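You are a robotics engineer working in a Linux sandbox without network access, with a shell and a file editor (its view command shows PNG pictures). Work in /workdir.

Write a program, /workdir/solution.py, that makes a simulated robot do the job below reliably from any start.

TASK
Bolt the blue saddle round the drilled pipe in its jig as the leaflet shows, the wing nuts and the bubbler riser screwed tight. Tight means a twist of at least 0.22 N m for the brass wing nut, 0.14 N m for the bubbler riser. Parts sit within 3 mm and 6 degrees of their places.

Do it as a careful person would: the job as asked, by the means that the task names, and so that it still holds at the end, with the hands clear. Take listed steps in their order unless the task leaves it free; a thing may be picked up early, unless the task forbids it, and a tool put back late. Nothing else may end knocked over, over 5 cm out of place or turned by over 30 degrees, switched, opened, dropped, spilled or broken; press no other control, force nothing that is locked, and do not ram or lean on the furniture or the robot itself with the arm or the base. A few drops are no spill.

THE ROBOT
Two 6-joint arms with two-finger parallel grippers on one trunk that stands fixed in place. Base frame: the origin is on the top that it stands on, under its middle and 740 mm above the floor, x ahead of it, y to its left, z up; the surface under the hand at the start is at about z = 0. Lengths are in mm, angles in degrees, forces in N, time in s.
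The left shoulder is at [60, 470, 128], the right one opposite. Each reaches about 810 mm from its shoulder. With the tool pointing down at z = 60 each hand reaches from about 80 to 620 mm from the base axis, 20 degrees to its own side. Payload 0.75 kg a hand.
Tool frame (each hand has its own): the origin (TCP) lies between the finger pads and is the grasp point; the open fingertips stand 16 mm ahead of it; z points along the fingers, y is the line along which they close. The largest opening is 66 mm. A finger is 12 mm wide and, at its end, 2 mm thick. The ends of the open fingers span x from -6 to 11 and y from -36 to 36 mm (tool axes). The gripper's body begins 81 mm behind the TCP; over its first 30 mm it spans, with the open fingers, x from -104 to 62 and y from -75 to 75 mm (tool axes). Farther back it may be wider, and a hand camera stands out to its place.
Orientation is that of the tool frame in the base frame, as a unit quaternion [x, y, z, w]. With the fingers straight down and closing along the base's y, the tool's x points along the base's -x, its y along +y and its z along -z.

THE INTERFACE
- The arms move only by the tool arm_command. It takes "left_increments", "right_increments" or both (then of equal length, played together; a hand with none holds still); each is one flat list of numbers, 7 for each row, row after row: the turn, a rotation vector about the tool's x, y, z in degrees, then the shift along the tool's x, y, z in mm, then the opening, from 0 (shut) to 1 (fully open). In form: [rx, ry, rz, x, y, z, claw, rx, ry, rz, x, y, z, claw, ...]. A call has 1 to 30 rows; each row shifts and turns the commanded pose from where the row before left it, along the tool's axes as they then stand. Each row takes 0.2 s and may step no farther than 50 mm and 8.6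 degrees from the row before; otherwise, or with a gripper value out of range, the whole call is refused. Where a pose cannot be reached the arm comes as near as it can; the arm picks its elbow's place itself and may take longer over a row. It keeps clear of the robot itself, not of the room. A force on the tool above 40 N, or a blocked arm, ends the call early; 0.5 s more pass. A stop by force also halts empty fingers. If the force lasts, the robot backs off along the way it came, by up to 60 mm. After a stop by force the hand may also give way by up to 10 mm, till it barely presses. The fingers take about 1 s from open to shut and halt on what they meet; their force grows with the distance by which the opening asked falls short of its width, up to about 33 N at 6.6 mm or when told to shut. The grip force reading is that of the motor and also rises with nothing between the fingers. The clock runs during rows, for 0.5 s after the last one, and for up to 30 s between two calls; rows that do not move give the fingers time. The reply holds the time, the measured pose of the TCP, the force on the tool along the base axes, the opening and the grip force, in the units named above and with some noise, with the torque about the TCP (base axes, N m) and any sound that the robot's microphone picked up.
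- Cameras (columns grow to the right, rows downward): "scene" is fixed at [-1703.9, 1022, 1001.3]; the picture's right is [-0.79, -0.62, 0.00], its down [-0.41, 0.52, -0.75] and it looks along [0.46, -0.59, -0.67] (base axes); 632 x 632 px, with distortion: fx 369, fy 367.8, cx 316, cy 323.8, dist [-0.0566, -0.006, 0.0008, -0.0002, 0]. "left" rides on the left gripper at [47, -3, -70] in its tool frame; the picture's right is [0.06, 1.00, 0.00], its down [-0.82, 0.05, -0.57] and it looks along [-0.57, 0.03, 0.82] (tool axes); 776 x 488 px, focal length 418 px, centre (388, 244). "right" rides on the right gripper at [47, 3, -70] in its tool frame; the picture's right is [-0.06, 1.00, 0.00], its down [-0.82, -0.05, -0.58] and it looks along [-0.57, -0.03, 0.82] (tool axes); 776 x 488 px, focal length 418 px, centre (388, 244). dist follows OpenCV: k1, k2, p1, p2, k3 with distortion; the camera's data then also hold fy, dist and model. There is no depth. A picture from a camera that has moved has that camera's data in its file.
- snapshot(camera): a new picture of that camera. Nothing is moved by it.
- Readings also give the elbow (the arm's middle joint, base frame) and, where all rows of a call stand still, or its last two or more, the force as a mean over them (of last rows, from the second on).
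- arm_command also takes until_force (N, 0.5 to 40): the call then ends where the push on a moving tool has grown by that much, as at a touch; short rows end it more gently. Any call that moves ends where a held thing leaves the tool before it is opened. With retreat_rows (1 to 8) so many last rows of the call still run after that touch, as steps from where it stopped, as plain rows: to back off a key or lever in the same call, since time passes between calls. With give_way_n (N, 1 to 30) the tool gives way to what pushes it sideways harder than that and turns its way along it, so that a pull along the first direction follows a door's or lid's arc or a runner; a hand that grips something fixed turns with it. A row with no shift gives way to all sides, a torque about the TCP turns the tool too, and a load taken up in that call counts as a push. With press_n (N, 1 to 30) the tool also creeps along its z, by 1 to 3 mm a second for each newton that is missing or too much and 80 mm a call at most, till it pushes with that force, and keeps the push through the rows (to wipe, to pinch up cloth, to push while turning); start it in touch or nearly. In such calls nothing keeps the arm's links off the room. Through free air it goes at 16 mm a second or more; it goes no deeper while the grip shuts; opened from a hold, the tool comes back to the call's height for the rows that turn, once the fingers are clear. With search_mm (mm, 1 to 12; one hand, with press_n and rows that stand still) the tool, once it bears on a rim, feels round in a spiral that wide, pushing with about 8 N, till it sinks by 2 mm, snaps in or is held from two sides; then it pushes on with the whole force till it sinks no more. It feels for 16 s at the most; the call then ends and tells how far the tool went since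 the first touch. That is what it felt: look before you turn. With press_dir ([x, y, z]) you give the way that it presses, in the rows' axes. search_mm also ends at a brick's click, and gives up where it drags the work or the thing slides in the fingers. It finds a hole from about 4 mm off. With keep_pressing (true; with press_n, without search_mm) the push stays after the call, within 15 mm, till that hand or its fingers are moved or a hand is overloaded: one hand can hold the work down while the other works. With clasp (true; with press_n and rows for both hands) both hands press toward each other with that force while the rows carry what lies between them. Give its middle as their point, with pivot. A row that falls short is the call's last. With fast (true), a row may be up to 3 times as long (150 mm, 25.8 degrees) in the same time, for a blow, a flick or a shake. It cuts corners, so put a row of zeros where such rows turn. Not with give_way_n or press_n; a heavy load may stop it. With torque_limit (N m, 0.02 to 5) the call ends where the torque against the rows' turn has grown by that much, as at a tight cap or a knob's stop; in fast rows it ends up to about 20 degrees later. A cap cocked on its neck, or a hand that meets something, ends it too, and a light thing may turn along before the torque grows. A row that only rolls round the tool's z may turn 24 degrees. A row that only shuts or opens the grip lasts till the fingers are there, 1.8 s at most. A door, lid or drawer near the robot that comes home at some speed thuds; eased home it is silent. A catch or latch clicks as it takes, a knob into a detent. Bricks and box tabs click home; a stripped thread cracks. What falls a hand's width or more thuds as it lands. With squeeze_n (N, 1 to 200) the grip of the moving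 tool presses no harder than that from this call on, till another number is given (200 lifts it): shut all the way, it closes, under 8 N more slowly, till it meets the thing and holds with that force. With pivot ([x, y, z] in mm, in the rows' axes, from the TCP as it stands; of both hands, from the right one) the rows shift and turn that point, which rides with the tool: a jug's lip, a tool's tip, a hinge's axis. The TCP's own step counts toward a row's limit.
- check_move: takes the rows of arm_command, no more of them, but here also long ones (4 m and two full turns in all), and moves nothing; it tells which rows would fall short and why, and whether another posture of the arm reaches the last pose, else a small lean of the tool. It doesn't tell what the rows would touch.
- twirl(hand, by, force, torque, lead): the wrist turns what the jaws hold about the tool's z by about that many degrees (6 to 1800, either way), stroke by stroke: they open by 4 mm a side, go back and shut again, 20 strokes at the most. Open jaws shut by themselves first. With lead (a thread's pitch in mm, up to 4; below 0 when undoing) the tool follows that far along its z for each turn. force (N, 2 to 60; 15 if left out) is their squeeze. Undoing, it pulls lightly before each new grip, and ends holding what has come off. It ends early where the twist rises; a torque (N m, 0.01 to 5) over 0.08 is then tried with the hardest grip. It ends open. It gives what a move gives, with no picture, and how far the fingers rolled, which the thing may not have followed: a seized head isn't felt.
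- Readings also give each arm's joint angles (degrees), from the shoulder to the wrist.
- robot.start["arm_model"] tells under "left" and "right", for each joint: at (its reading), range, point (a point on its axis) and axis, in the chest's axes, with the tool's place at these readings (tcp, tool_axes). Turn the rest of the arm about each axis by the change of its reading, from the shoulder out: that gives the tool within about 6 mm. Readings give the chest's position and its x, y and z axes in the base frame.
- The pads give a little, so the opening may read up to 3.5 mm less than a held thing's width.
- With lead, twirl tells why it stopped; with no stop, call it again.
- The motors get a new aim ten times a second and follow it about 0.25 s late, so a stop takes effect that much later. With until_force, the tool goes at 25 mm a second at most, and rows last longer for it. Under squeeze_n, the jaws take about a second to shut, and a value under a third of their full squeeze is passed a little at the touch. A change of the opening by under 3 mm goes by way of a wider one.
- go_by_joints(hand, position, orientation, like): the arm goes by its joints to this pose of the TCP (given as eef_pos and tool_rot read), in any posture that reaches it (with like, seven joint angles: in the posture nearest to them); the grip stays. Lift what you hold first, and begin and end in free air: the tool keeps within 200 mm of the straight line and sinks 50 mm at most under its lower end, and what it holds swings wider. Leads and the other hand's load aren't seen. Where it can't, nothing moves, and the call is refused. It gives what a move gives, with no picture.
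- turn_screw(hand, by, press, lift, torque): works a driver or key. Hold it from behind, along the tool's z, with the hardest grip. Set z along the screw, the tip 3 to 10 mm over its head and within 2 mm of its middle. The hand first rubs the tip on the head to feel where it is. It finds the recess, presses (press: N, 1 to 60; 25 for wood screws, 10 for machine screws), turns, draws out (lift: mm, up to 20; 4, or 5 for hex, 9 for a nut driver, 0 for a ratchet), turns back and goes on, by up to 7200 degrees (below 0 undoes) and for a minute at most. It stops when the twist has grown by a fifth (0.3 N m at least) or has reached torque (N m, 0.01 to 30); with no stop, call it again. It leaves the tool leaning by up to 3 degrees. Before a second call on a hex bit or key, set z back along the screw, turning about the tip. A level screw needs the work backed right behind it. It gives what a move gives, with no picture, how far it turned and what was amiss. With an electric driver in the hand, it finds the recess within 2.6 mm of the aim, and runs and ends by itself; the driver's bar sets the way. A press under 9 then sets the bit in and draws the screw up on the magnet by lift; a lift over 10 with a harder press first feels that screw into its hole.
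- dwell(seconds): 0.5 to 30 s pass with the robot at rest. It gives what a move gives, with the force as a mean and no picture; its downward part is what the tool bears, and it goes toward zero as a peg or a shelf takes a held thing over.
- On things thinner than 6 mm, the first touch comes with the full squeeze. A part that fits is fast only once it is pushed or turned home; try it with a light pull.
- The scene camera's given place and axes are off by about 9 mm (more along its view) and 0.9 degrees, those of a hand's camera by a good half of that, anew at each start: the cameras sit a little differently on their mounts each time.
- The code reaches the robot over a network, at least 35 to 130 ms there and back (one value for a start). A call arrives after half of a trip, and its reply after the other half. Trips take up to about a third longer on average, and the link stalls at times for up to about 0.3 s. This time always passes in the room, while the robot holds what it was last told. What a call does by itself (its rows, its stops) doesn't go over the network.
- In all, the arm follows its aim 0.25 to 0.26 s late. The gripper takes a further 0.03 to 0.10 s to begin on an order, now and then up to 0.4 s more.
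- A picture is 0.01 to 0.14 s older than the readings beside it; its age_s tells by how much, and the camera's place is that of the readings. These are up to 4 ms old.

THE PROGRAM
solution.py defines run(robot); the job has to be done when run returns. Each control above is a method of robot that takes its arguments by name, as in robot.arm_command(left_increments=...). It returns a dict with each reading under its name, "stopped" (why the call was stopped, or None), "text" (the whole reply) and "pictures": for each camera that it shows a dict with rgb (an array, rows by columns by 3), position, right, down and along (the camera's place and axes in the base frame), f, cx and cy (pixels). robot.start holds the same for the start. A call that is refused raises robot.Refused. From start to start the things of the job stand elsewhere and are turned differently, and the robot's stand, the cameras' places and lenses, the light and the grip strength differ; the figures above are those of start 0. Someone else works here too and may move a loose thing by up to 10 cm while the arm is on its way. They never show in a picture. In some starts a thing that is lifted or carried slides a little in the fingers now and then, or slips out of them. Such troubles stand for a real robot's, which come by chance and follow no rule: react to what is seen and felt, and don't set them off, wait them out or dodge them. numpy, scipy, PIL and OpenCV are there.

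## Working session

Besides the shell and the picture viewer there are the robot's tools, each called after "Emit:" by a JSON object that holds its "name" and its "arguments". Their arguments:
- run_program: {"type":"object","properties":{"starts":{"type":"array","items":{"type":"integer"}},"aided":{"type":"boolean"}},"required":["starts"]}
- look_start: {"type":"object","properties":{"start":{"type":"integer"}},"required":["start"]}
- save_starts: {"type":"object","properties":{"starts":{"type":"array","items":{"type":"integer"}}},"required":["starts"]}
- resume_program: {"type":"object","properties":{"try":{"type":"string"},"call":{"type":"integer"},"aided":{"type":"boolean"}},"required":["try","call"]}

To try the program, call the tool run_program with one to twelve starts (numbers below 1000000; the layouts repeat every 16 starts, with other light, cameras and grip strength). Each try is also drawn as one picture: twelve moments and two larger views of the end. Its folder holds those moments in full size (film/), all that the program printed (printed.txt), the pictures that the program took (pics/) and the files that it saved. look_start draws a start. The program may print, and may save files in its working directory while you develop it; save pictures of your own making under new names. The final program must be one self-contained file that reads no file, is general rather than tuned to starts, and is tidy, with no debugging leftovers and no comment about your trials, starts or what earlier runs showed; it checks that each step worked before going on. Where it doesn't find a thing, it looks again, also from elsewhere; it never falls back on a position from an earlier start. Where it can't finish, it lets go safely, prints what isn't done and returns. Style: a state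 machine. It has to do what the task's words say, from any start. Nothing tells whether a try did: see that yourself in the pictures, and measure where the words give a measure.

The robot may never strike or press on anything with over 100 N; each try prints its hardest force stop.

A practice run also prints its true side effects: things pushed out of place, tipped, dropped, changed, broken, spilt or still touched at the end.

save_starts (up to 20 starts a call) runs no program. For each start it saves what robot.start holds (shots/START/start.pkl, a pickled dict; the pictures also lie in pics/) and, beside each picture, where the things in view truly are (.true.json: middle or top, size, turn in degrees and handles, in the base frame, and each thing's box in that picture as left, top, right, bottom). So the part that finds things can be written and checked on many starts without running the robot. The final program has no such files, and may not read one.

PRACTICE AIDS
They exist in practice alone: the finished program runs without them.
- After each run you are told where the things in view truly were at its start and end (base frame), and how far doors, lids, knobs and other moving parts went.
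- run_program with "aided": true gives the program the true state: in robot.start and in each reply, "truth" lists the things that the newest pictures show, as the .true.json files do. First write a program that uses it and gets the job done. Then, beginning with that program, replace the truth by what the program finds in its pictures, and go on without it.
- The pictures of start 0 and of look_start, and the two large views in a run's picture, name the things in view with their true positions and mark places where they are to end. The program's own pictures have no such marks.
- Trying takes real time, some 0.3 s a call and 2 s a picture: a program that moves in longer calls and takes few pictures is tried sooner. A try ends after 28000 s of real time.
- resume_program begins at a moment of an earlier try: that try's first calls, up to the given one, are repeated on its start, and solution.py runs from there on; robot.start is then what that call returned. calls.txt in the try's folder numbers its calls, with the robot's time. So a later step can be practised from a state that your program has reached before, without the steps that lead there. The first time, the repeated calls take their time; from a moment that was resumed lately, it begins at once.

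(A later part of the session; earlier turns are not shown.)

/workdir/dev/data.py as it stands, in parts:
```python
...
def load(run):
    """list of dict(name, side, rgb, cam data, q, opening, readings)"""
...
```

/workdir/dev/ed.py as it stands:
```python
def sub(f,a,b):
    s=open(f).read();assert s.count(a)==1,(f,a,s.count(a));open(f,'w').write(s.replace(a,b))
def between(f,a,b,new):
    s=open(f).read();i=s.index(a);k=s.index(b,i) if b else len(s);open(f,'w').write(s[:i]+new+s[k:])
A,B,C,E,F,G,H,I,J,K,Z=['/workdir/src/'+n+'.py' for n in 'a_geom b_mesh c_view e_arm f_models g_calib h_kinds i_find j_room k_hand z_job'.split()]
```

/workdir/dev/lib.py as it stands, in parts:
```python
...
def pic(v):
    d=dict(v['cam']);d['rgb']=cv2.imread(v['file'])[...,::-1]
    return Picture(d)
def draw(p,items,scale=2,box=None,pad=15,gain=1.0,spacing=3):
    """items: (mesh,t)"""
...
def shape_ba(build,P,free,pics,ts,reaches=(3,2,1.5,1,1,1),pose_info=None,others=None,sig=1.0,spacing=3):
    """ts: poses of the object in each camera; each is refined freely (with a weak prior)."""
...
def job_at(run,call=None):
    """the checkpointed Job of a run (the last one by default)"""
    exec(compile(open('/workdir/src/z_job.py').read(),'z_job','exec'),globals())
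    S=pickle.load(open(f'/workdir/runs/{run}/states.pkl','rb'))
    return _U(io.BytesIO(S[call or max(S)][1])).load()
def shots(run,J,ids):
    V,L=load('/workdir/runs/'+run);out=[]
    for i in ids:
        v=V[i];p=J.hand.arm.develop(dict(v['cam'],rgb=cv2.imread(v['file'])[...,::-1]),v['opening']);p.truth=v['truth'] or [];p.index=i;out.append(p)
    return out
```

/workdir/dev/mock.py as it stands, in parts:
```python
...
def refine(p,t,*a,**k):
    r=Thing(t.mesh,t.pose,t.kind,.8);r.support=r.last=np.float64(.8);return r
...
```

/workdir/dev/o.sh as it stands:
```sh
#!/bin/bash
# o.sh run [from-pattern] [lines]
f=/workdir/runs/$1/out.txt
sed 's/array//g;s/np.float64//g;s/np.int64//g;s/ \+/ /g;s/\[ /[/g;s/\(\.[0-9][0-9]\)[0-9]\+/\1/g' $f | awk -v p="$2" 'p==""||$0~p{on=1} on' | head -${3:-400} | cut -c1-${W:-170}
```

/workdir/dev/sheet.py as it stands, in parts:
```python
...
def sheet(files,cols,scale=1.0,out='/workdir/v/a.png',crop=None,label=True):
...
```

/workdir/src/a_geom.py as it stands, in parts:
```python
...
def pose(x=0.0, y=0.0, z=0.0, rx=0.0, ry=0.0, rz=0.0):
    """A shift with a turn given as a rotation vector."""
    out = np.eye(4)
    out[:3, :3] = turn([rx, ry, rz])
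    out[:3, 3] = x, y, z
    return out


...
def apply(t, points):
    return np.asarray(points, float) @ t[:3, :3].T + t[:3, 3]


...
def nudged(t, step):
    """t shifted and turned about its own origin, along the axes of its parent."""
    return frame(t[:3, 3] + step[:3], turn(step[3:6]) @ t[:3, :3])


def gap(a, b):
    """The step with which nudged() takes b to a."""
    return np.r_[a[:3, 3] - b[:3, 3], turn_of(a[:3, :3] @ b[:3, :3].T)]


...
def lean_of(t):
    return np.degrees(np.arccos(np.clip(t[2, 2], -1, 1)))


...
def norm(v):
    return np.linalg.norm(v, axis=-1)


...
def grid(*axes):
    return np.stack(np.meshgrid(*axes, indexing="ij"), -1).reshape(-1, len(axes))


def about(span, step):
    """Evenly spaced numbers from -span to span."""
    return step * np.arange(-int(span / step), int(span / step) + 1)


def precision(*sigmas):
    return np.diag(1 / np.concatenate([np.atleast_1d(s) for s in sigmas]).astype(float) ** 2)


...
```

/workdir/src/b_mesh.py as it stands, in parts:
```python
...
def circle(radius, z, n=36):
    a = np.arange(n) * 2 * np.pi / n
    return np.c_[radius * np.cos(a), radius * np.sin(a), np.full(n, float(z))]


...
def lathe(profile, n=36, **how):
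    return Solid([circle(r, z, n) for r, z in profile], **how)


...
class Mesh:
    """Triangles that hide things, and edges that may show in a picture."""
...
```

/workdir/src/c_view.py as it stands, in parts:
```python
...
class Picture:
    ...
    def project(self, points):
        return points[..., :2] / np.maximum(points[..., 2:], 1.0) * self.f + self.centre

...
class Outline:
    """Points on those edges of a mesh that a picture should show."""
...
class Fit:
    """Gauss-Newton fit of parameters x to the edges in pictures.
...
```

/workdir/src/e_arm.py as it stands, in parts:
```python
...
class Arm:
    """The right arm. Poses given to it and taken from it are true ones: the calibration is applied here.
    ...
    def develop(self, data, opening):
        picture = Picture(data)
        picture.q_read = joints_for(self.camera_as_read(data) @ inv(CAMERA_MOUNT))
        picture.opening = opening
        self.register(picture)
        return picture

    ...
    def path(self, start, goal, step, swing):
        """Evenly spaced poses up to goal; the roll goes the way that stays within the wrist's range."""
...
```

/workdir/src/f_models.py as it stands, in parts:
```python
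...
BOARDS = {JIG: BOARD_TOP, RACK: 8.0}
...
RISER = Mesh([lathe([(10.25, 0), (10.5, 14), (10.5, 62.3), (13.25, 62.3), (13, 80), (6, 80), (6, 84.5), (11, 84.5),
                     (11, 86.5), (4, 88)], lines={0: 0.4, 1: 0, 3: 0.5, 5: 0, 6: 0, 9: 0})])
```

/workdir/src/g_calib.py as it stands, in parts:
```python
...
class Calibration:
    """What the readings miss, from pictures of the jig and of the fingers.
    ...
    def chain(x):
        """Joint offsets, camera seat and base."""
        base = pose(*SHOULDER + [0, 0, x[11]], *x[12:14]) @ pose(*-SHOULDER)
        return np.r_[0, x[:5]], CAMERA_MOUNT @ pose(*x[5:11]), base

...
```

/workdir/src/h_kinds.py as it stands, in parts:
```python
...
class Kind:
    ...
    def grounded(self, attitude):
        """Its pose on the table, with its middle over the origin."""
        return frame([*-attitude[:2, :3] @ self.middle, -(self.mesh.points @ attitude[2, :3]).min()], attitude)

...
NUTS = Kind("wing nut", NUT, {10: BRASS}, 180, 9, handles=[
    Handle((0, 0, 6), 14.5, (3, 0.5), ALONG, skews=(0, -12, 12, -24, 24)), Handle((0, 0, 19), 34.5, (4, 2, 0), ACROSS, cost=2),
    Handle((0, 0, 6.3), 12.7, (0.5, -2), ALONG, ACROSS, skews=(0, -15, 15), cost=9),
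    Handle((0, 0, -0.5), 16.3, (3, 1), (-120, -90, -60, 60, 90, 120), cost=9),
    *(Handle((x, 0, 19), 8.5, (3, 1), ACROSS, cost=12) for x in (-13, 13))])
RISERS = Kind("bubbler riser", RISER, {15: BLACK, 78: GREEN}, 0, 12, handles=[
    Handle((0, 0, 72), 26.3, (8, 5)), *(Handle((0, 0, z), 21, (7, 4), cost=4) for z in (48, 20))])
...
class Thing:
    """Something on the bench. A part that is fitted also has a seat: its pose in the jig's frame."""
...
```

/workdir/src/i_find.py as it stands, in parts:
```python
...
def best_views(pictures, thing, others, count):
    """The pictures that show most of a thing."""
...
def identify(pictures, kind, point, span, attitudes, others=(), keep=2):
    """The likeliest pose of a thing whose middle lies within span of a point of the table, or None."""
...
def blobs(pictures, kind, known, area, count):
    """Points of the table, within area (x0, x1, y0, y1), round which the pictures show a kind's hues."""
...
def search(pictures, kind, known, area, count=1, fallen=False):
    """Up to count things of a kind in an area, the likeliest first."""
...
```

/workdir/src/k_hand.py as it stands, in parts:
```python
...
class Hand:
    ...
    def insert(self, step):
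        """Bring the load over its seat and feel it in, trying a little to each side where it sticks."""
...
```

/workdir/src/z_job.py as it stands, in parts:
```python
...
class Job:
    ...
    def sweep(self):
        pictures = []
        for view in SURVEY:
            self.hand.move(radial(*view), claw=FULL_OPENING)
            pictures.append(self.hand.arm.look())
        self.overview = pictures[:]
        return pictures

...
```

```bash
cd /workdir && cat dev/lib.py | head -70; cat > dev/t60.py <<'EOF'
from lib import *
run='/workdir/runs/022_start8';V,L=load(run);F=pickle.load(open(run+'/fits.pkl','rb'))
ims=[]
for name,views,merit,_ in F:
    i,t,t0=views[-1]
    if name.endswith('riser') and i>=100:
        print(i,merit)
        p=pic(V[i]);k=RISERS;c=p.project(apply(t,k.middle+[0,0,15]));r=max(30,1.0*k.size*p.f/apply(t,k.middle)[2])
        box=[c[0]-r,c[1]-r,c[0]+r,c[1]+r]
        for b in ([],[(k.mesh,t)]):
            im=draw(p,b,3,box,gain=1.8,spacing=5)
            ims.append(cv2.resize(im,(420,420),interpolation=cv2.INTER_AREA))
sheet([ims[i] for i in (0,1,2,3,4,5,10,11,12,13,14,15)],4,1)
EOF
cd dev && python3 t60.py
```

```text
import glob,sys,os
sys.path.insert(0,'/workdir/dev')
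for _f in sorted(glob.glob('/workdir/src/[a-y]_*.py')): exec(compile(open(_f).read(),_f,'exec'))
from data import *
from sheet import sheet
np.set_printoptions(suppress=True,linewidth=170,precision=2)
def pic(v):
    d=dict(v['cam']);d['rgb']=cv2.imread(v['file'])[...,::-1]
    return Picture(d)
def draw(p,items,scale=2,box=None,pad=15,gain=1.0,spacing=3):
    """items: (mesh,t)"""
    im=cv2.resize(np.clip(p.rgb[...,::-1]*float(gain),0,255).astype(np.uint8),None,fx=scale,fy=scale,interpolation=cv2.INTER_CUBIC);allp=[]
    for k,(m,t) in enumerate(items):
        o=Outline(p,m,t,[it for j,it in enumerate(items) if j!=k],spacing)
        if not len(o.points): continue
        px,_=o.place(t)
        if k==0: allp.append(px)
        for u in (px+.5)*scale-.5: cv2.circle(im,(int(round(u[0]*8)),int(round(u[1]*8))),6,[(0,0,255),(255,0,255),(0,255,255),(255,255,0)][k%4],-1,cv2.LINE_AA,3)
    if box=='auto' and allp:
        a=np.concatenate(allp);box=[*np.maximum(a.min(0)-pad,0),*(a.max(0)+pad)]
    if box is not None and box!='auto':
        b=[max(0,int(x*scale)) for x in box];im=im[b[1]:b[3],b[0]:b[2]]
    return im
def shape_ba(build,P,free,pics,ts,reaches=(3,2,1.5,1,1,1),pose_info=None,others=None,sig=1.0,spacing=3):
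    """ts: poses of the object in each camera; each is refined freely (with a weak prior)."""
    P=dict(P);ts=list(ts);n=len(free);P0=dict(P);t0=list(ts)
    for reach in reaches:
        M=build(P);dM=[(build({**P,k:P[k]+.01}).points-M.points)/.01 for k in free]
        H=np.eye(n)/sig**2;g=np.array([P0[k]-P[k] for k in free])/sig**2;blocks=[];rms=[]
        for j,(p,t) in enumerate(zip(pics,ts)):
            o=Outline(p,M,t,others[j] if others else (),spacing)
            if len(o.points)<5: blocks.append(None);continue
            px,nr=o.place(t);off,cl=p.edges_near(px,nr,reach)
            f=lambda pts,tt:(p.project(apply(tt,pts))*nr).sum(1)
            b,Jp=slopes(lambda x:f(o.points,nudged(t,x)),np.zeros(6))
            e=M.ends[o.edges]
            Js=np.stack([(f(o.points+.01*(d[e[:,0]]*(1-o.share)+d[e[:,1]]*o.share),t)-b)/.01 for d in dM],1)
            w=o.weights*cl/(1+(off/(.55*reach))**2);rms.append(np.sqrt((w*off**2).sum()/w.sum()))
            I=np.eye(6)*.01 if pose_info is None else pose_info
            A=Jp.T@(Jp*w[:,None])+I;B=Jp.T@(Js*w[:,None]);c=Jp.T@(w*off)+I@gap(t0[j],t)
            H+=Js.T@(Js*w[:,None])-B.T@np.linalg.solve(A,B);g+=Js.T@(w*off)-B.T@np.linalg.solve(A,c);blocks.append((A,B,c))
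        d=np.linalg.solve(H,g)
        for k,x in zip(free,d): P[k]+=x
        ts=[t if b is None else nudged(t,np.linalg.solve(b[0],b[2]-b[1]@d)) for t,b in zip(ts,blocks)]
    print('rms',round(np.mean(rms),3),{k:round(float(P[k]),2) for k in P})
    return P,ts
def dark_blind(p):
    p.blind=cv2.dilate(cv2.morphologyEx((p.smooth.max(2)-p.smooth.min(2)<12).astype(np.uint8)*(p.smooth.max(2)<75),cv2.MORPH_OPEN,np.ones((15,15))),np.ones((9,9)))>0
    return p
def offline(run,x=None):
    """registered pictures of a run, the calibration and all truth seen"""
    V,L=load(run)
    if x is None: x=pickle.load(open(run+'/cal.pkl','rb'))
    A=Arm.__new__(Arm);A.offsets,A.mount,A.base=Calibration.chain(x);C=Calibration(A);C.x=x
    P=[A.develop(dict(v['cam'],rgb=cv2.imread(v['file'])[...,::-1]),v['opening']) for v in V if v['side']=='right']
    T={}
    for n,k,r in L:
        for o in r.get('truth') or []: T.setdefault((o['name'],*np.round(o['centre'][:2],-1)),o)
    return A,C,P,list(T.values())
import io
class _Log: pass
class _U(pickle.Unpickler):
    def persistent_load(s,k): return globals().get(k[1])
    def find_class(s,m,n): return globals()[n] if n in globals() and not m.startswith(('numpy','builtins')) else super().find_class(m,n)
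def truth(n): return ''
def checkpoint(*a): pass
def job_at(run,call=None):
    """the checkpointed Job of a run (the last one by default)"""
    exec(compile(open('/workdir/src/z_job.py').read(),'z_job','exec'),globals())
    S=pickle.load(open(f'/workdir/runs/{run}/states.pkl','rb'))
102 0.46302935870751927
103 0.4814592797950815
104 0.5648572489033459
105 0.6217292177840233
106 0.620633644407784
107 0.5258444632508876
108 0.4786549904544592
109 0.5109496749430923
```

View /workdir/v/a.png

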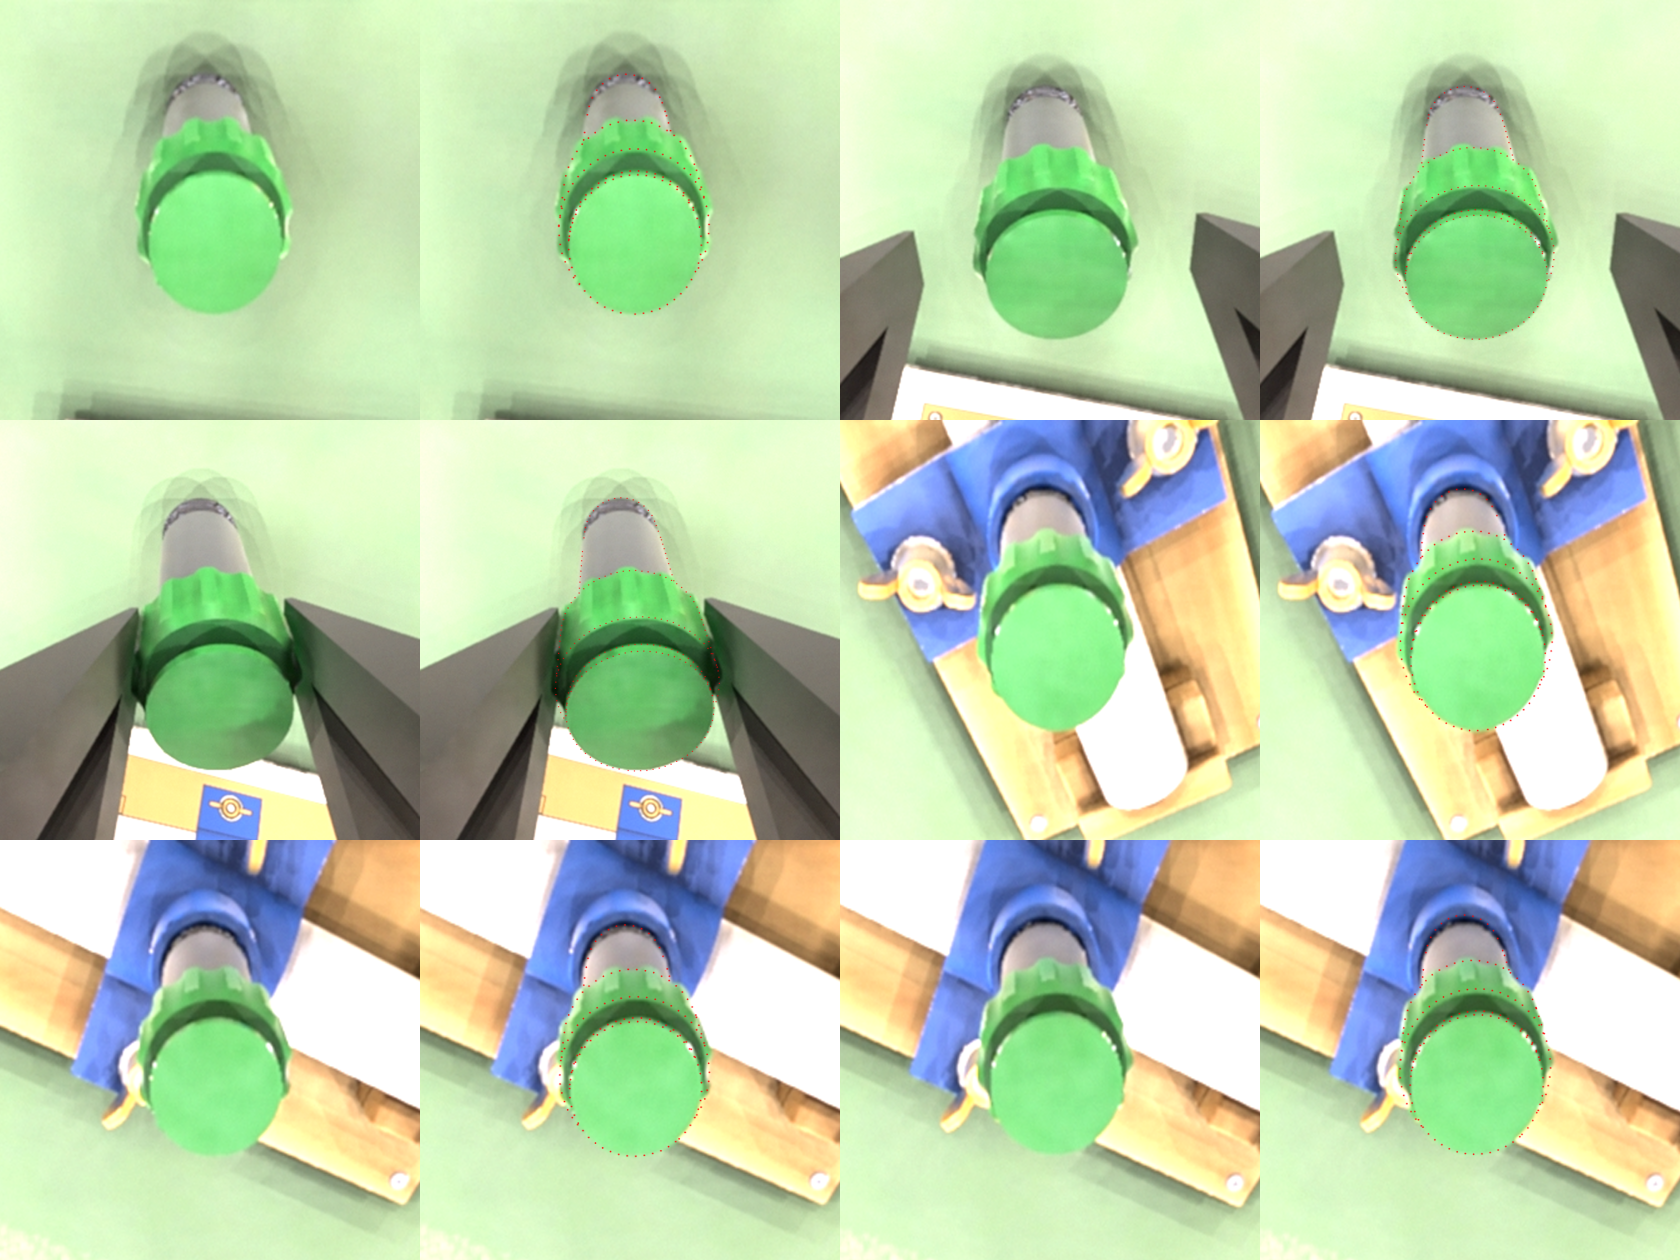

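```bash
cd /workdir/dev && cat > t61.py <<'EOF'
from lib import *
pics=[];ts=[]
for r in ['022_start8','020_start1','020_start3','016_start3','016_start4','016_start6','016_start7']:
    run='/workdir/runs/'+r;V,L=load(run);F=pickle.load(open(run+'/fits.pkl','rb'))
    for name,views,merit,_ in F:
        if name.endswith('riser') and merit>0.45:
            for i,t,t0 in views:
                if i<0 or any(k==(r,i) for k in [getattr(p,'key',0) for p in pics]): continue
                p=pic(V[i]);p.key=(r,i)
                A=Arm.__new__(Arm);A.offsets,A.mount,A.base=Calibration.chain(np.zeros(17))
                if r=='022_start8':
                    J=job_at(r);A=J.hand.arm
                p2=A.develop(dict(V[i]['cam'],rgb=p.rgb),V[i]['opening']);p2.key=p.key
                pics.append(p2);ts.append(t)
print(len(pics))
def build(P):
    return Mesh([lathe([(P['r0'],0),(P['r1'],14),(P['r1'],P['z1'])],lines={0:0.3,1:0,2:0}),
        lathe([(P['r2'],P['z1']),(P['r3'],P['z2'])],trust=0.3),
        lathe([(P['r4'],P['z3']),(P['r4'],P['z4']),(4,88)],lines={0:0.3,2:0})])
P=dict(r0=10.25,r1=10.5,z1=62.3,r2=13.25,r3=13,z2=80,r4=11,z3=84.5,z4=86.5)
info=precision(1,1,1,1,1,1)
P,ts2=shape_ba(build,P,list(P),pics,ts,pose_info=info*0.3)
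M=build(P)
for p,t,t2 in zip(pics,ts,ts2):
    out=[]
    for m,tt in ((RISER,t),(M,t2)):
        f=Fit(lambda x:[(p,m,nudged(tt,x),True)],np.zeros(6),np.zeros(6),info,(2.5,1.5,1,1),3);out.append(round(f.support.get(0,0),2))
    print(p.key,round(t[2,3]),out,gap(t2,t)[:3])
EOF
python3 t61.py
```

```text
Traceback (most recent call last):
  File "/workdir/dev/t61.py", line 12, in <module>
    J=job_at(r);A=J.hand.arm
  File "/workdir/dev/lib.py", line 71, in job_at
    return _U(io.BytesIO(S[call or max(S)][1])).load()
           ~~~~~~~~~~~~~~~~~~~~~~~~~~~~~~~~~~~~~~~~~^^
TypeError: Gone.__init__() missing 1 required positional argument: 'reason'
```

```bash
cd /workdir/dev && sed -i "s/def persistent_load(s,k): return globals().get(k\[1\])/def persistent_load(s,k): return globals().get('Trouble' if k[1]=='Gone' else k[1])/" lib.py && python3 t61.py
```

```text
29
rms 0.358 {'r0': 10.3, 'r1': 10.52, 'z1': 62.69, 'r2': 13.47, 'r3': 12.41, 'z2': 79.76, 'r4': 11.04, 'z3': 84.74, 'z4': 86.48}
('022_start8', 6) 345 [np.float64(0.68), np.float64(0.69)] [ 0.2   0.17 -0.15]
('022_start8', 14) 405 [np.float64(0.77), np.float64(0.82)] [0.22 0.02 0.72]
('022_start8', 9) 388 [np.float64(0.68), np.float64(0.69)] [0.07 0.18 0.1 ]
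('022_start8', 102) 187 [np.float64(0.47), np.float64(0.71)] [ 0.05  0.6  -0.25]
('022_start8', 103) 161 [np.float64(0.52), np.float64(0.67)] [ 0.11 -0.37 -0.51]
('022_start8', 104) 148 [np.float64(0.57), np.float64(0.64)] [-0.07  0.06 -0.05]
('022_start8', 105) 148 [np.float64(0.63), np.float64(0.69)] [-0.03  0.05 -0.06]
('022_start8', 106) 148 [np.float64(0.64), np.float64(0.7)] [-0.04  0.02 -0.08]
('022_start8', 107) 182 [np.float64(0.56), np.float64(0.73)] [ 0.05 -0.15  0.75]
('022_start8', 108) 191 [np.float64(0.49), np.float64(0.7)] [-0.1   0.41 -0.47]
('022_start8', 109) 186 [np.float64(0.52), np.float64(0.69)] [ 0.05  0.3  -0.02]
('020_start1', 13) 308 [np.float64(0.65), np.float64(0.72)] [-0.13  0.5  -0.2 ]
('020_start1', 9) 354 [np.float64(0.64), np.float64(0.68)] [-0.5   0.29 -0.13]
('020_start1', 0) 378 [np.float64(0.64), np.float64(0.65)] [-0.01 -0.06 -0.3 ]
('020_start3', 19) 296 [np.float64(0.61), np.float64(0.64)] [0.19 0.18 0.88]
('020_start3', 1) 389 [np.float64(0.7), np.float64(0.71)] [0.1  0.54 0.34]
('020_start3', 12) 382 [np.float64(0.55), np.float64(0.54)] [ 0.05  0.41 -0.3 ]
('016_start3', 19) 297 [np.float64(0.64), np.float64(0.66)] [0.17 0.23 0.9 ]
('016_start3', 1) 389 [np.float64(0.71), np.float64(0.72)] [0.01 0.47 0.29]
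('016_start3', 12) 381 [np.float64(0.56), np.float64(0.57)] [ 0.07  0.41 -0.25]
('016_start4', 10) 344 [np.float64(0.75), np.float64(0.76)] [-0.24  0.73 -0.63]
('016_start4', 7) 389 [np.float64(0.73), np.float64(0.77)] [-0.02 -0.12  0.01]
('016_start4', 11) 418 [np.float64(0.73), np.float64(0.77)] [-0.14 -0.96 -0.02]
('016_start6', 0) 367 [np.float64(0.87), np.float64(0.86)] [-0.02 -0.3  -0.05]
('016_start6', 13) 366 [np.float64(0.89), np.float64(0.89)] [ 0.15 -0.14  0.15]
('016_start6', 8) 426 [np.float64(0.64), np.float64(0.57)] [-0.    0.29  0.07]
('016_start7', 16) 251 [np.float64(0.55), np.float64(0.66)] [ 0.35  0.2  -0.33]
('016_start7', 14) 303 [np.float64(0.65), np.float64(0.66)] [0.07 0.1  0.44]
('016_start7', 12) 396 [np.float64(0.73), np.float64(0.69)] [-0.6   0.21  0.29]
```

```bash
cd /workdir && python3 - <<'EOF'
import sys;sys.path.insert(0,'dev')
from ed import *
between(F,'RISER = Mesh(',None,'''RISER = Mesh([lathe([(10.3, 0), (10.5, 14), (10.5, 62.7)], lines={0: 0.3, 1: 0, 2: 0}),
              lathe([(13.5, 62.7), (12.4, 79.8)], trust=0.3),
              lathe([(11, 84.7), (11, 86.5), (4, 88)], lines={0: 0.3, 2: 0})])
''')
EOF
for r in 020_start1 020_start3 022_start8; do echo == $r; W=210 dev/o.sh $r 'TROUBLE|>> find|found wing|== choose wing' 60 | head -40; done
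```

```text
== 020_start1
 found wing nut [(([91.63, -230.32, -0.27, 0.06, 0.05, 75.73]), (0.73)), (([311.5 , -366.72, -0.51, -0.12, -0.05, 51.43]), (0.67))]
 found bolt [(([339.41, 64.84, -1.94, 0.03, 0.04, 18.25]), (0.73)), (([345.31, 101.26, -1.09, -0.02, 0.06, 18.82]), (0.65))]
 found washer [(([146.03, 125.65, 14.98, 0.03, 0.02, -0.66]), (0.85)), (([200.94, 121.11, 14.93, 0.03, 0.02, -1.08]), (0.81))]
>> choose None 67.4
== choose bolt @ call 43 shot 20
>> fetch bolt 67.4
 grip bolt 1.7 (([0., 0., 24.]), ([2.5, 0. , 9. ]), ((45), (-12), (0)))
 pick 16 0.7 0.74 [-0.36 -1.12 0.74 0.02 -0.1 2.52]
 pick 2 0.7 0.74 [0.16 -0.2 0.31 0.12 -0.06 -0.46]
 settled [0.09 -0.35 -0.2 -0.18 -0.24 0.45]
 shut 6.1 33.2 [-0.13 -1.64 -0.24 -0.59 -0.23 0.44]
 load 0.63 6.1 [0.79 -0.09 -0.12 -0.28 -0.04 -1.59]
>> fit bolt 94.8
 load 0.56 6.1 [0.03 0.01 0.07 -0.05 -0.09 -0.13]
 load 0.5 6.1 [-0.34 0.04 -0.06 -0.05 -0.84 -0.26]
 hop (0, 0) jig 0.73
 at [0.13 0.29 7.3 -0.29 0.58 -0.09] [-0.2, 0.7, -0.8]
 at [-0.13 0.8 4. -0.43 0.88 0.01] [-3.3, -2.5, 2.6]
 at [-0.13 0.8 4. -0.43 0.88 0.01] [-3.3, -2.5, 2.6]
 at [0.08 0.17 -0.33 -1.02 1.38 -0. ] [-3.4, -4.1, 4.4]
 at [0.08 0.17 -0.33 -1.02 1.38 -0. ] [-3.4, -4.1, 4.4]
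 at [0.28 0.57 -0.45 0.01 0.3 0.28] [2.2, 2.7, 2.7]
 at [0.28 0.57 -0.45 0.01 0.3 0.28] [2.2, 2.7, 2.7]
 slid? 0.5 0.44 [-14.51 0.42 9.21 -0.39 -16.38 -1.46]
 load 0.5 6.1 [0.24 -0.27 -0.05 0.37 0.46 -1.13]
 at [0.44 0.38 -0.55 -0.74 0.06 1.27] [2.2, 2.7, 2.7]
>> check bolt 116.0
 seated bolt 0.5 0.5 [-0.63 -0.99 0.02 -1.74 1.25 2.21] [39.36 -0.99 35.02 -1.72 1.29 3.49] [([347.0, 98.0, 15.0], 2.0, 0, [0.0, 31.0]), ([340.0, -190.0, 51.0], -90.0, 0, [35.0, 66.0])]
>> choose bolt 116.0
== choose bolt @ call 71 shot 27
>> fetch bolt 116.0
 grip bolt 2.6 (([0., 0., 24.]), ([2.5, 0. , 9. ]), ((45), (-24), (0)))
 pick 16 0.7 0.73 [-0.42 -1.12 0.36 0.37 -0.15 11.27]
 pick 2 0.71 0.74 [0.32 0.53 -0.37 0.14 0.07 1.59]
 settled [0.55 -0.71 3.1 -0.07 -0.57 -0.06]
 shut 6.6 33.1 [0.96 0.46 3.42 0.24 -0.74 -0.17]
 load 0.64 6.6 [-0.49 -0.36 -0.17 0.49 -0.19 -0.85]
>> fit bolt 133.5
 load 0.58 6.6 [0.06 0.16 0.12 -0.22 0.03 0.37]
 load 0.54 6.6 [-0.09 0.01 0.06 -0.05 -0.21 -0.11]
== 020_start3
 found wing nut [(([330.4 , -423.68, 0.29, -0.01, -0.02, 2.8 ]), (0.8)), (([428.11, -359.3 , -0.05, -0.01, 0.03, 50.62]), (0.76))]
 found bolt [(([156.18, 45.82, -1.64, 0.02, 0.02, 5.13]), (0.61)), (([375.44, -45.62, -1.06, 0.01, 0.05, -2.86]), (0.56))]
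 found washer [(([301.69, 88.57, 14.47, 0. , -0.01, -0.5 ]), (0.57)), (([356.12, 80.13, 15.68, 0.06, -0.04, -0.34]), (0.51))]
>> choose None 66.4
== choose bolt @ call 42 shot 20
>> fetch bolt 66.4
 grip bolt 0.0 (([0., 0., 24.]), ([2.5, 0. , 9. ]), ((30), (0), (0)))
 pick 16 0.71 0.75 [-0.6 -0.02 0.05 0.16 -0.27 0.35]
 pick 2 0.76 0.8 [-0.17 -0.06 0.74 -0.02 -0.11 0.06]
 settled [-0.62 -0.41 -0.67 -0.54 0.06 0.14]
 shut 6.6 26.1 [-1.03 0.2 0.28 -0.45 0.2 0.15]
 slid? 0.45 0.48 [-0.37 -0.05 -0.08 0.03 -0.21 0.55]
 load 0.45 6.6 [-0.39 -0.05 0.04 -0.01 -0.08 0.48]
>> fit bolt 95.2
 load 0.6 6.6 [0.09 -0.1 1.16 0.31 0.11 -0.97]
 slid? 0.5 0.47 [0.35 -0.06 -1.51 0.23 -1.19 -0.83]
 load 0.5 6.6 [-0.04 -0.13 0.21 0.18 -0.05 -0.64]
 hop (0, 0) jig 0.73
 at [0.37 0.27 6.31 0.09 -0.14 -0.06] [-0.1, 0.4, 1.8]
 at [0.29 0.1 2.37 -0.2 0.02 0.03] [-0.3, 0.8, 2.2]
 at [0.29 0.1 2.37 -0.2 0.02 0.03] [-0.3, 0.8, 2.2]
 at [0.03 -0.19 -0.44 -0.4 0.31 0.01] [-2.4, -2.1, 4.8]
 at [0.03 -0.19 -0.44 -0.4 0.31 0.01] [-2.4, -2.1, 4.8]
 at [0.48 0.26 -0.54 -0.05 -0.19 -0.02] [2.2, 2.8, 0.9]
 at [0.48 0.26 -0.54 -0.05 -0.19 -0.02] [2.2, 2.8, 0.9]
 load 0.53 6.6 [-0.06 0.01 -0.03 -0.06 -0.05 -0.18]
 at [0.32 -0.25 -0.47 0.03 -0.25 0.17] [2.2, 2.8, 0.9]
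>> check bolt 112.3
 seated bolt 0.61 0.61 [0.07 0.11 -0.03 0.12 -0.39 0.7 ] [40.07 0.11 34.97 0.11 -0.39 0.86] [([340.0, -190.0, 51.0], -30.0, 0, [35.0, 66.0])]
>> choose bolt 112.3
== choose bolt @ call 67 shot 27
>> fetch bolt 112.3
 grip bolt 0.0 (([0., 0., 24.]), ([2.5, 0. , 9. ]), ((60), (0), (0)))
 pick 16 0.65 0.69 [-0.6 -1.27 0.59 -0.02 0.15 15.32]
 pick 2 0.66 0.69 [-0.1 -0.2 0.28 0.29 -0.11 3.14]
 settled [0.33 0.34 0.54 -0.17 0.02 0.02]
 shut 6.6 26.0 [0.33 0.44 0.44 -0.17 0.02 0.02]
 load 0.51 6.6 [-0.95 0.16 0.02 -0.49 -0.18 -0.5 ]
>> fit bolt 123.6
 load 0.59 6.6 [0.04 -0.07 -0.07 0.09 0.08 1.09]
== 022_start8
 found wing nut [(([418.98, -464.08, -0.23, -0.01, -0.02, 154.82]), (0.74)), (([194.14, -445.31, -0.42, 0.03, -0.05, -6.4 ]), (0.72))]
 found bolt [(([484.55, -314.26, -1.2 , 0.02, -0.1 , 12.35]), (0.78)), (([479.98, -4.26, -1.74, -0. , 0.12, -8.59]), (0.65))]
 found washer [(([162.15, 51.47, 15.68, 0.02, 0.03, 0.38]), (0.78)), (([207.55, 20.77, 15.79, -0.03, -0.06, 0.53]), (0.77))]
>> choose None 68.2
== choose bolt @ call 43 shot 20
>> fetch bolt 68.2
 grip bolt 0.1 (([0., 0., 24.]), ([2.5, 0. , 9. ]), ((90), (0), (0)))
 pick 16 0.75 0.79 [0.59 -0.53 0.51 0.15 0.1 -3.12]
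 pick 2 0.69 0.76 [-0.22 -0.04 -0.34 0.17 -0.01 -0.97]
 settled [-0.29 0.17 0.07 -0.02 -0.02 0.05]
 shut 6.2 32.6 [-0.49 0.06 -0.13 -0.02 -0.02 0.05]
 load 0.63 6.2 [-0.13 0.08 -0.06 -0.36 0.1 -0.85]
>> fit bolt 93.2
 load 0.54 6.2 [-0.18 -0.09 0.01 0.16 -0.33 -0.01]
 load 0.58 6.2 [-0.01 0.07 -0.15 -0.2 0.02 0.78]
 gate 5 (0, 0) 0 jig 0.77 [0.01 0.06 6.34 -0.13 0.64 -0.46]
 at [-0.11 -0.18 1.1 -0.46 1.03 -0.58] [-0.7, -1.3, 0.6]
 slid? 0.45 0.41 [-4.91 0.16 2.54 -0.12 -5.94 -0.41]
 load 0.45 6.2 [0.15 -0.03 0.04 0.13 0.36 -0.5 ]
>> check bolt 107.5
 seated bolt 0.48 0.48 [0. 0.29 -0.01 1.26 -0.39 -0.39] [40. 0.29 34.99 1.35 0.31 -60.32] [([471.0, -3.0, 15.0], -53.0, 0, [0.0, 31.0]), ([340.0, -190.0, 51.0], -150.0, 0, [35.0, 66.0])]
>> choose bolt 107.5
== choose bolt @ call 65 shot 27
>> fetch bolt 107.5
 grip bolt 2.6 (([0., 0., 24.]), ([2.5, 0. , 9. ]), ((30), (-24), (0)))
 pick 16 0.72 0.75 [-0.99 -0.76 0.44 0.24 -0.4 -13.84]
 pick 2 0.73 0.73 [-0.43 -0.31 0.66 0.17 -0.75 -1.08]
 settled [0.09 0.74 -0. 0.03 0.18 -0.13]
 shut 6.5 33.1 [0.19 0.74 -0. 0.05 0.18 -0.24]
 load 0.65 6.5 [-0.32 -0.11 0.39 0.21 -0.47 0.24]
>> fit bolt 119.3
 load 0.65 6.5 [-0.05 0.03 0.26 -0.06 0.29 0.07]
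 load 0.59 6.5 [-0.09 0. 0.16 0.03 0.03 0.22]
 gate 5 (0, 0) 0 jig 0.68 [0.41 0.07 6.76 -0.27 -0.11 -0.38]
 at [-0.19 -0.18 2.66 -0.81 0.24 -0.48] [0.0, -0.3, 0.4]
 at [-0.43 -0.07 0.23 -0.9 0.56 -0.47] [-0.6, -0.4, 1.7]
 load 0.56 6.5 [-0.21 -0.12 0.07 0.23 -0.39 0.04]
>> check bolt 136.0
 seated bolt 0.54 0.54 [-0.88 -0.22 -0.13 0.22 0.21 -3.67] [-40.87 -0.22 34.87 0.21 0.21 -4.17] [([260.0, -190.0, 51.0], -30.0, 0, [35.0, 66.0]), ([340.0, -190.0, 51.0], -150.0, 0, [35.0, 66.0])]
 seated bolt 0.64 0.64 [-0.77 -0.46 -0.24 -0.48 -0.36 -2.14] [39.24 -0.18 34.75 1.11 -0.3 -62.45] [([260.0, -190.0, 51.0], -30.0, 0, [35.0, 66.0]), ([340.0, -190.0, 51.0], -150.0, 0, [35.0, 66.0])]
```

```bash
cd /workdir && for r in 020_start1 020_start3 022_start8; do echo == $r; grep -E 'TROUBLE|>> find|found wing|== choose wing|  ! ' runs/$r/out.txt | sed 's/np.float64//g; s/array//g; s/  */ /g' | cut -c1-170 | head -40; done; sed -n 70,90p dev/lib.py
```

```text
== 020_start1
 found wing nut [(([ 91.63, -230.32, -0.27, 0.06, 0.05, 75.73]), (0.73)), (([ 311.5 , -366.72, -0.51, -0.12, -0.05, 51.43]), (0.67))]
TROUBLE the saddle outlet does not go in
>> find saddle outlet 424.1
TROUBLE the saddle outlet does not go in
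>> find saddle outlet 610.3
TROUBLE the saddle outlet does not go in
>> find saddle outlet 806.7
TROUBLE the saddle outlet does not go in
>> find saddle outlet 1029.7
TROUBLE the saddle outlet does not go in
>> find saddle outlet 1238.2
== choose wing nut @ call 1123 shot 168
 ! 1133 stopped in row 15 (right hand): the held thing left the tool; the commanded pose is now the measured one ["right joints allow a turn about the tool's z of: [330.0
TROUBLE the wing nut is not in the hand
== choose wing nut @ call 1136 shot 171
>> find wing nut 1415.8
 found wing nut [(([ 345.23, -235.44, 28.33, 14.03, 146.46, 92.95]), (0.66))]
TROUBLE the wing nut can't be gripped where it lies
== choose wing nut @ call 1145 shot 174
>> find wing nut 1441.8
 found wing nut [(([ 345.34, -235.52, 28.52, -114.61, 11.64, -6.2 ]), (0.67))]
TROUBLE the wing nut can't be gripped where it lies
== choose wing nut @ call 1154 shot 177
>> find wing nut 1466.0
 found wing nut [(([ 345.29, -235.48, 28.57, 13.72, 145.85, 93.32]), (0.61))]
TROUBLE the wing nut can't be gripped where it lies
== choose wing nut @ call 1163 shot 180
>> find wing nut 1490.2
 found wing nut [(([ 345.42, -235.53, 28.36, -114.48, 11.34, -6.33]), (0.65))]
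TROUBLE the wing nut can't be gripped where it lies
== choose wing nut @ call 1172 shot 183
>> find wing nut 1514.7
 found wing nut [(([ 345.27, -235.51, 27.91, 13. , 145.69, 93.54]), (0.64))]
TROUBLE the wing nut can't be gripped where it lies
== choose wing nut @ call 1181 shot 186
>> find wing nut 1539.9
 found wing nut [(([ 345.21, -235.36, 28.53, -114.85, 11.63, -6.45]), (0.67))]
TROUBLE the wing nut can't be gripped where it lies
== choose wing nut @ call 1190 shot 189
>> find wing nut 1562.7
== 020_start3
 found wing nut [(([ 330.4 , -423.68, 0.29, -0.01, -0.02, 2.8 ]), (0.8)), (([ 428.11, -359.3 , -0.05, -0.01, 0.03, 50.62]), (0.76))]
== choose wing nut @ call 289 shot 76
 ! 311 stopped in row 15 (right hand): the held thing left the tool; the commanded pose is now the measured one ["right joints allow a turn about the tool's z of: [240.0,
TROUBLE the wing nut is not in the hand
== choose wing nut @ call 314 shot 81
>> find wing nut 429.1
 found wing nut [(([ 354.83, -170.89, 40.76, 91.79, 94.31, -55.64]), (0.51))]
TROUBLE the wing nut can't be gripped where it lies
== choose wing nut @ call 323 shot 84
>> find wing nut 449.5
 found wing nut [(([ 355.02, -156.23, 40.47, 88.56, 96.48, -57.32]), (0.52))]
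TROUBLE the wing nut can't be gripped where it lies
== choose wing nut @ call 332 shot 87
>> find wing nut 469.3
 found wing nut [(([ 355.15, -161.41, 40.61, 88.59, 97.25, -57.32]), (0.53))]
TROUBLE the wing nut can't be gripped where it lies
== choose wing nut @ call 341 shot 90
>> find wing nut 489.0
 found wing nut [(([ 355.2 , -156.79, 40.64, 88.99, 97.05, -57.23]), (0.48))]
TROUBLE the wing nut can't be gripped where it lies
== choose wing nut @ call 350 shot 93
>> find wing nut 507.7
 found wing nut [(([ 355.17, -163.34, 40.57, 88.46, 97.36, -57.22]), (0.53))]
TROUBLE the wing nut can't be gripped where it lies
== choose wing nut @ call 359 shot 96
>> find wing nut 526.9
 found wing nut [(([ 355.09, -158.71, 40.62, 88.8 , 97.2 , -57.26]), (0.49))]
TROUBLE the wing nut can't be gripped where it lies
== choose wing nut @ call 368 shot 99
>> find wing nut 547.1
 found wing nut [(([ 355.28, -159.29, 40.59, 88.34, 97.21, -57.35]), (0.52))]
TROUBLE the wing nut can't be gripped where it lies
== choose wing nut @ call 377 shot 102
>> find wing nut 567.5
 found wing nut [(([ 355.06, -156.93, 40.59, 88.28, 96.97, -57.89]), (0.48))]
TROUBLE the wing nut can't be gripped where it lies
== choose wing nut @ call 386 shot 105
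>> find wing nut 589.8
 found wing nut [(([ 355.16, -159.02, 40.62, 88.37, 97.3 , -57.33]), (0.52))]
TROUBLE the wing nut can't be gripped where it lies
== 022_start8
 found wing nut [(([ 418.98, -464.08, -0.23, -0.01, -0.02, 154.82]), (0.74)), (([ 194.14, -445.31, -0.42, 0.03, -0.05, -6.4 ]), (0.72))]
== choose wing nut @ call 274 shot 79
== choose wing nut @ call 311 shot 85
TROUBLE the wing nut is not where it was
== choose wing nut @ call 315 shot 86
>> find wing nut 441.2
 found wing nut [(([ 191.41, -360.32, 0.34, 0.1 , 0.03, 4.51]), (0.79))]
== choose wing nut @ call 369 shot 95
== choose wing nut @ call 371 shot 96
== choose wing nut @ call 385 shot 97
== choose wing nut @ call 399 shot 98
== choose wing nut @ call 413 shot 99
== choose wing nut @ call 427 shot 100
 ! 434 stopped in row 20 (right hand): the torque grew by the amount asked; the commanded pose is now the measured one ["right joints allow a turn about the tool's z of: 
== choose wing nut @ call 448 shot 101
 ! 453 stopped in row 9 (right hand): the torque grew by the amount asked; the commanded pose is now the measured one ["right joints allow a turn about the tool's z of: [
 ! 503 stopped in row 16 (right hand): the torque grew by the amount asked; the commanded pose is now the measured one ["right joints allow a turn about the tool's z of: 
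 ! 515 stopped in row 3 (right hand): the torque grew by the amount asked; the commanded pose is now the measured one ["right joints allow a turn about the tool's z of: [
 ! 604 stopped in row 4 (right hand): the torque grew by the amount asked; the commanded pose is now the measured one ["right joints allow a turn about the tool's z of: [
 ! 611 stopped in row 3 (right hand): the held thing left the tool; the commanded pose is now the measured one ["right joints allow a turn about the tool's z of: [220.0, 
    S=pickle.load(open(f'/workdir/runs/{run}/states.pkl','rb'))
    return _U(io.BytesIO(S[call or max(S)][1])).load()
def shots(run,J,ids):
    V,L=load('/workdir/runs/'+run);out=[]
    for i in ids:
        v=V[i];p=J.hand.arm.develop(dict(v['cam'],rgb=cv2.imread(v['file'])[...,::-1]),v['opening']);p.truth=v['truth'] or [];p.index=i;out.append(p)
    return out
```

```bash
cd /workdir && python3 - <<'EOF'
import sys;sys.path.insert(0,'dev')
from ed import *
between(I,'def identify(','def turned_to_hole','''def identify(pictures, kind, point, span, attitudes, others=()):
    """The likeliest pose of a thing whose middle lies within span of a point of the table, or None."""
    views = best_views(pictures, Thing(kind.mesh, pose(*point) @ attitudes[0], kind), others, 3)
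    if not views:
        return None
    scale = min(norm(apply(p.view, [*point, 10])) for p in views) / views[0].f
    spread = 4 if max(kind.size / 12, span / 8) > 2 * scale else 2
    shifts = grid(*[about(span, 0.8 * spread * scale)] * 2, [0])

    def slid(start):
        outlines = [Outline(p, kind.mesh, p.view @ start, spacing=max(3, kind.size / scale / 9)) for p in views]
        merit = sum(o.weights.sum() * o.sweep(o.picture.view @ start, shifts @ o.picture.camera[:3, :3], spread)
                    for o in outlines) / (sum(o.weights.sum() for o in outlines) + 5)
        return merit.max(), pose(*shifts[merit.argmax()]) @ start

    def best(ranking):
        return [place for _, place in sorted(ranking, key=lambda entry: -entry[0])[:2]]

    def fitted(place):
        lean = 0.5 if lean_of(place) < 1 else 5
        return refine(views, Thing(kind.mesh, place, kind), (5, 5, 1.5, lean, lean, 10), others)

    places = best(slid(pose(*point) @ attitude) for attitude in attitudes)
    if kind.topples and len(attitudes) > len(kind.upright):
        tips = [pose(rx=rx, ry=ry) for angle in (12, 26) for rx, ry, _ in circle(angle, 0, 8)]
        places += best(slid(pose(*point, apply(place, kind.mesh.points)[:, 2].min()) @ kind.grounded(tip @ place))
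                       for place in places for tip in tips)
    return max(map(fitted, places), key=lambda thing: thing.merit * (1.1 if lean_of(thing.pose) < 3 else 1))


''')
EOF
cat > dev/t62.py <<'EOF'
from lib import *
import time
for run,call,ids,xy in (('020_start3',314,[81,82,83],(330,-200)),('020_start1',1136,[171,172,173],(345,-235))):
    J=job_at(run,call);P=shots(run,J,ids)
    print([(o['centre'],o['yaw'],o['tilt'],o['foot_top_z']) for p in P for o in p.truth if 'nut' in o['name']])
    known=J.hand.things
    for t in known:
        if t.mesh is None: print(t.kind)
    t0=time.time();x,y=xy
    print(blobs(P,NUTS,[t for t in known if t.mesh not in BOARDS],(x-135,x+135,y-135,y+135),6))
    f=search(P,NUTS,known,(x-135,x+135,y-135,y+135),3,True)
    print([(t.middle,lean_of(t.pose),round(t.merit,2)) for t in f],time.time()-t0)
    if run=='020_start3':
        ims=[draw(p,[(t.mesh,p.view@t.pose) for t in f],1.1) for p in P];sheet(ims,2,1)
EOF
cd dev; python3 t62.py
```

```text
[([340.0, -190.0, 75.0], -53.0, 0, [63.0, 87.0]), ([340.0, -190.0, 75.0], -53.0, 0, [63.0, 87.0]), ([340.0, -190.0, 75.0], -53.0, 0, [63.0, 87.0])]
[array([ 287., -317.]), array([ 355., -153.]), array([ 355., -177.]), array([ 353., -115.]), array([ 355., -285.]), array([ 355., -133.])]
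[(array([ 354.24, -183.02,   34.89]), np.float64(110.41061244210343), np.float64(0.51)), (array([ 287.33, -308.46,   11.21]), np.float64(177.08818268973667), np.float64(0.46))] 4.493276596069336
[([346.0, -228.0, 25.0], 168.0, 118, [13.0, 37.0]), ([346.0, -228.0, 25.0], 168.0, 118, [13.0, 37.0]), ([91.0, -231.0, 12.0], 76.0, 0, [0.0, 23.0]), ([346.0, -228.0, 25.0], 168.0, 118, [13.0, 37.0])]
[array([ 358., -224.]), array([ 340., -220.]), array([ 282., -322.]), array([ 358., -102.]), array([ 358., -146.]), array([ 358., -174.])]
[(array([ 347.19, -225.42,   23.6 ]), np.float64(115.30832769357735), np.float64(0.66))] 3.511099100112915
```

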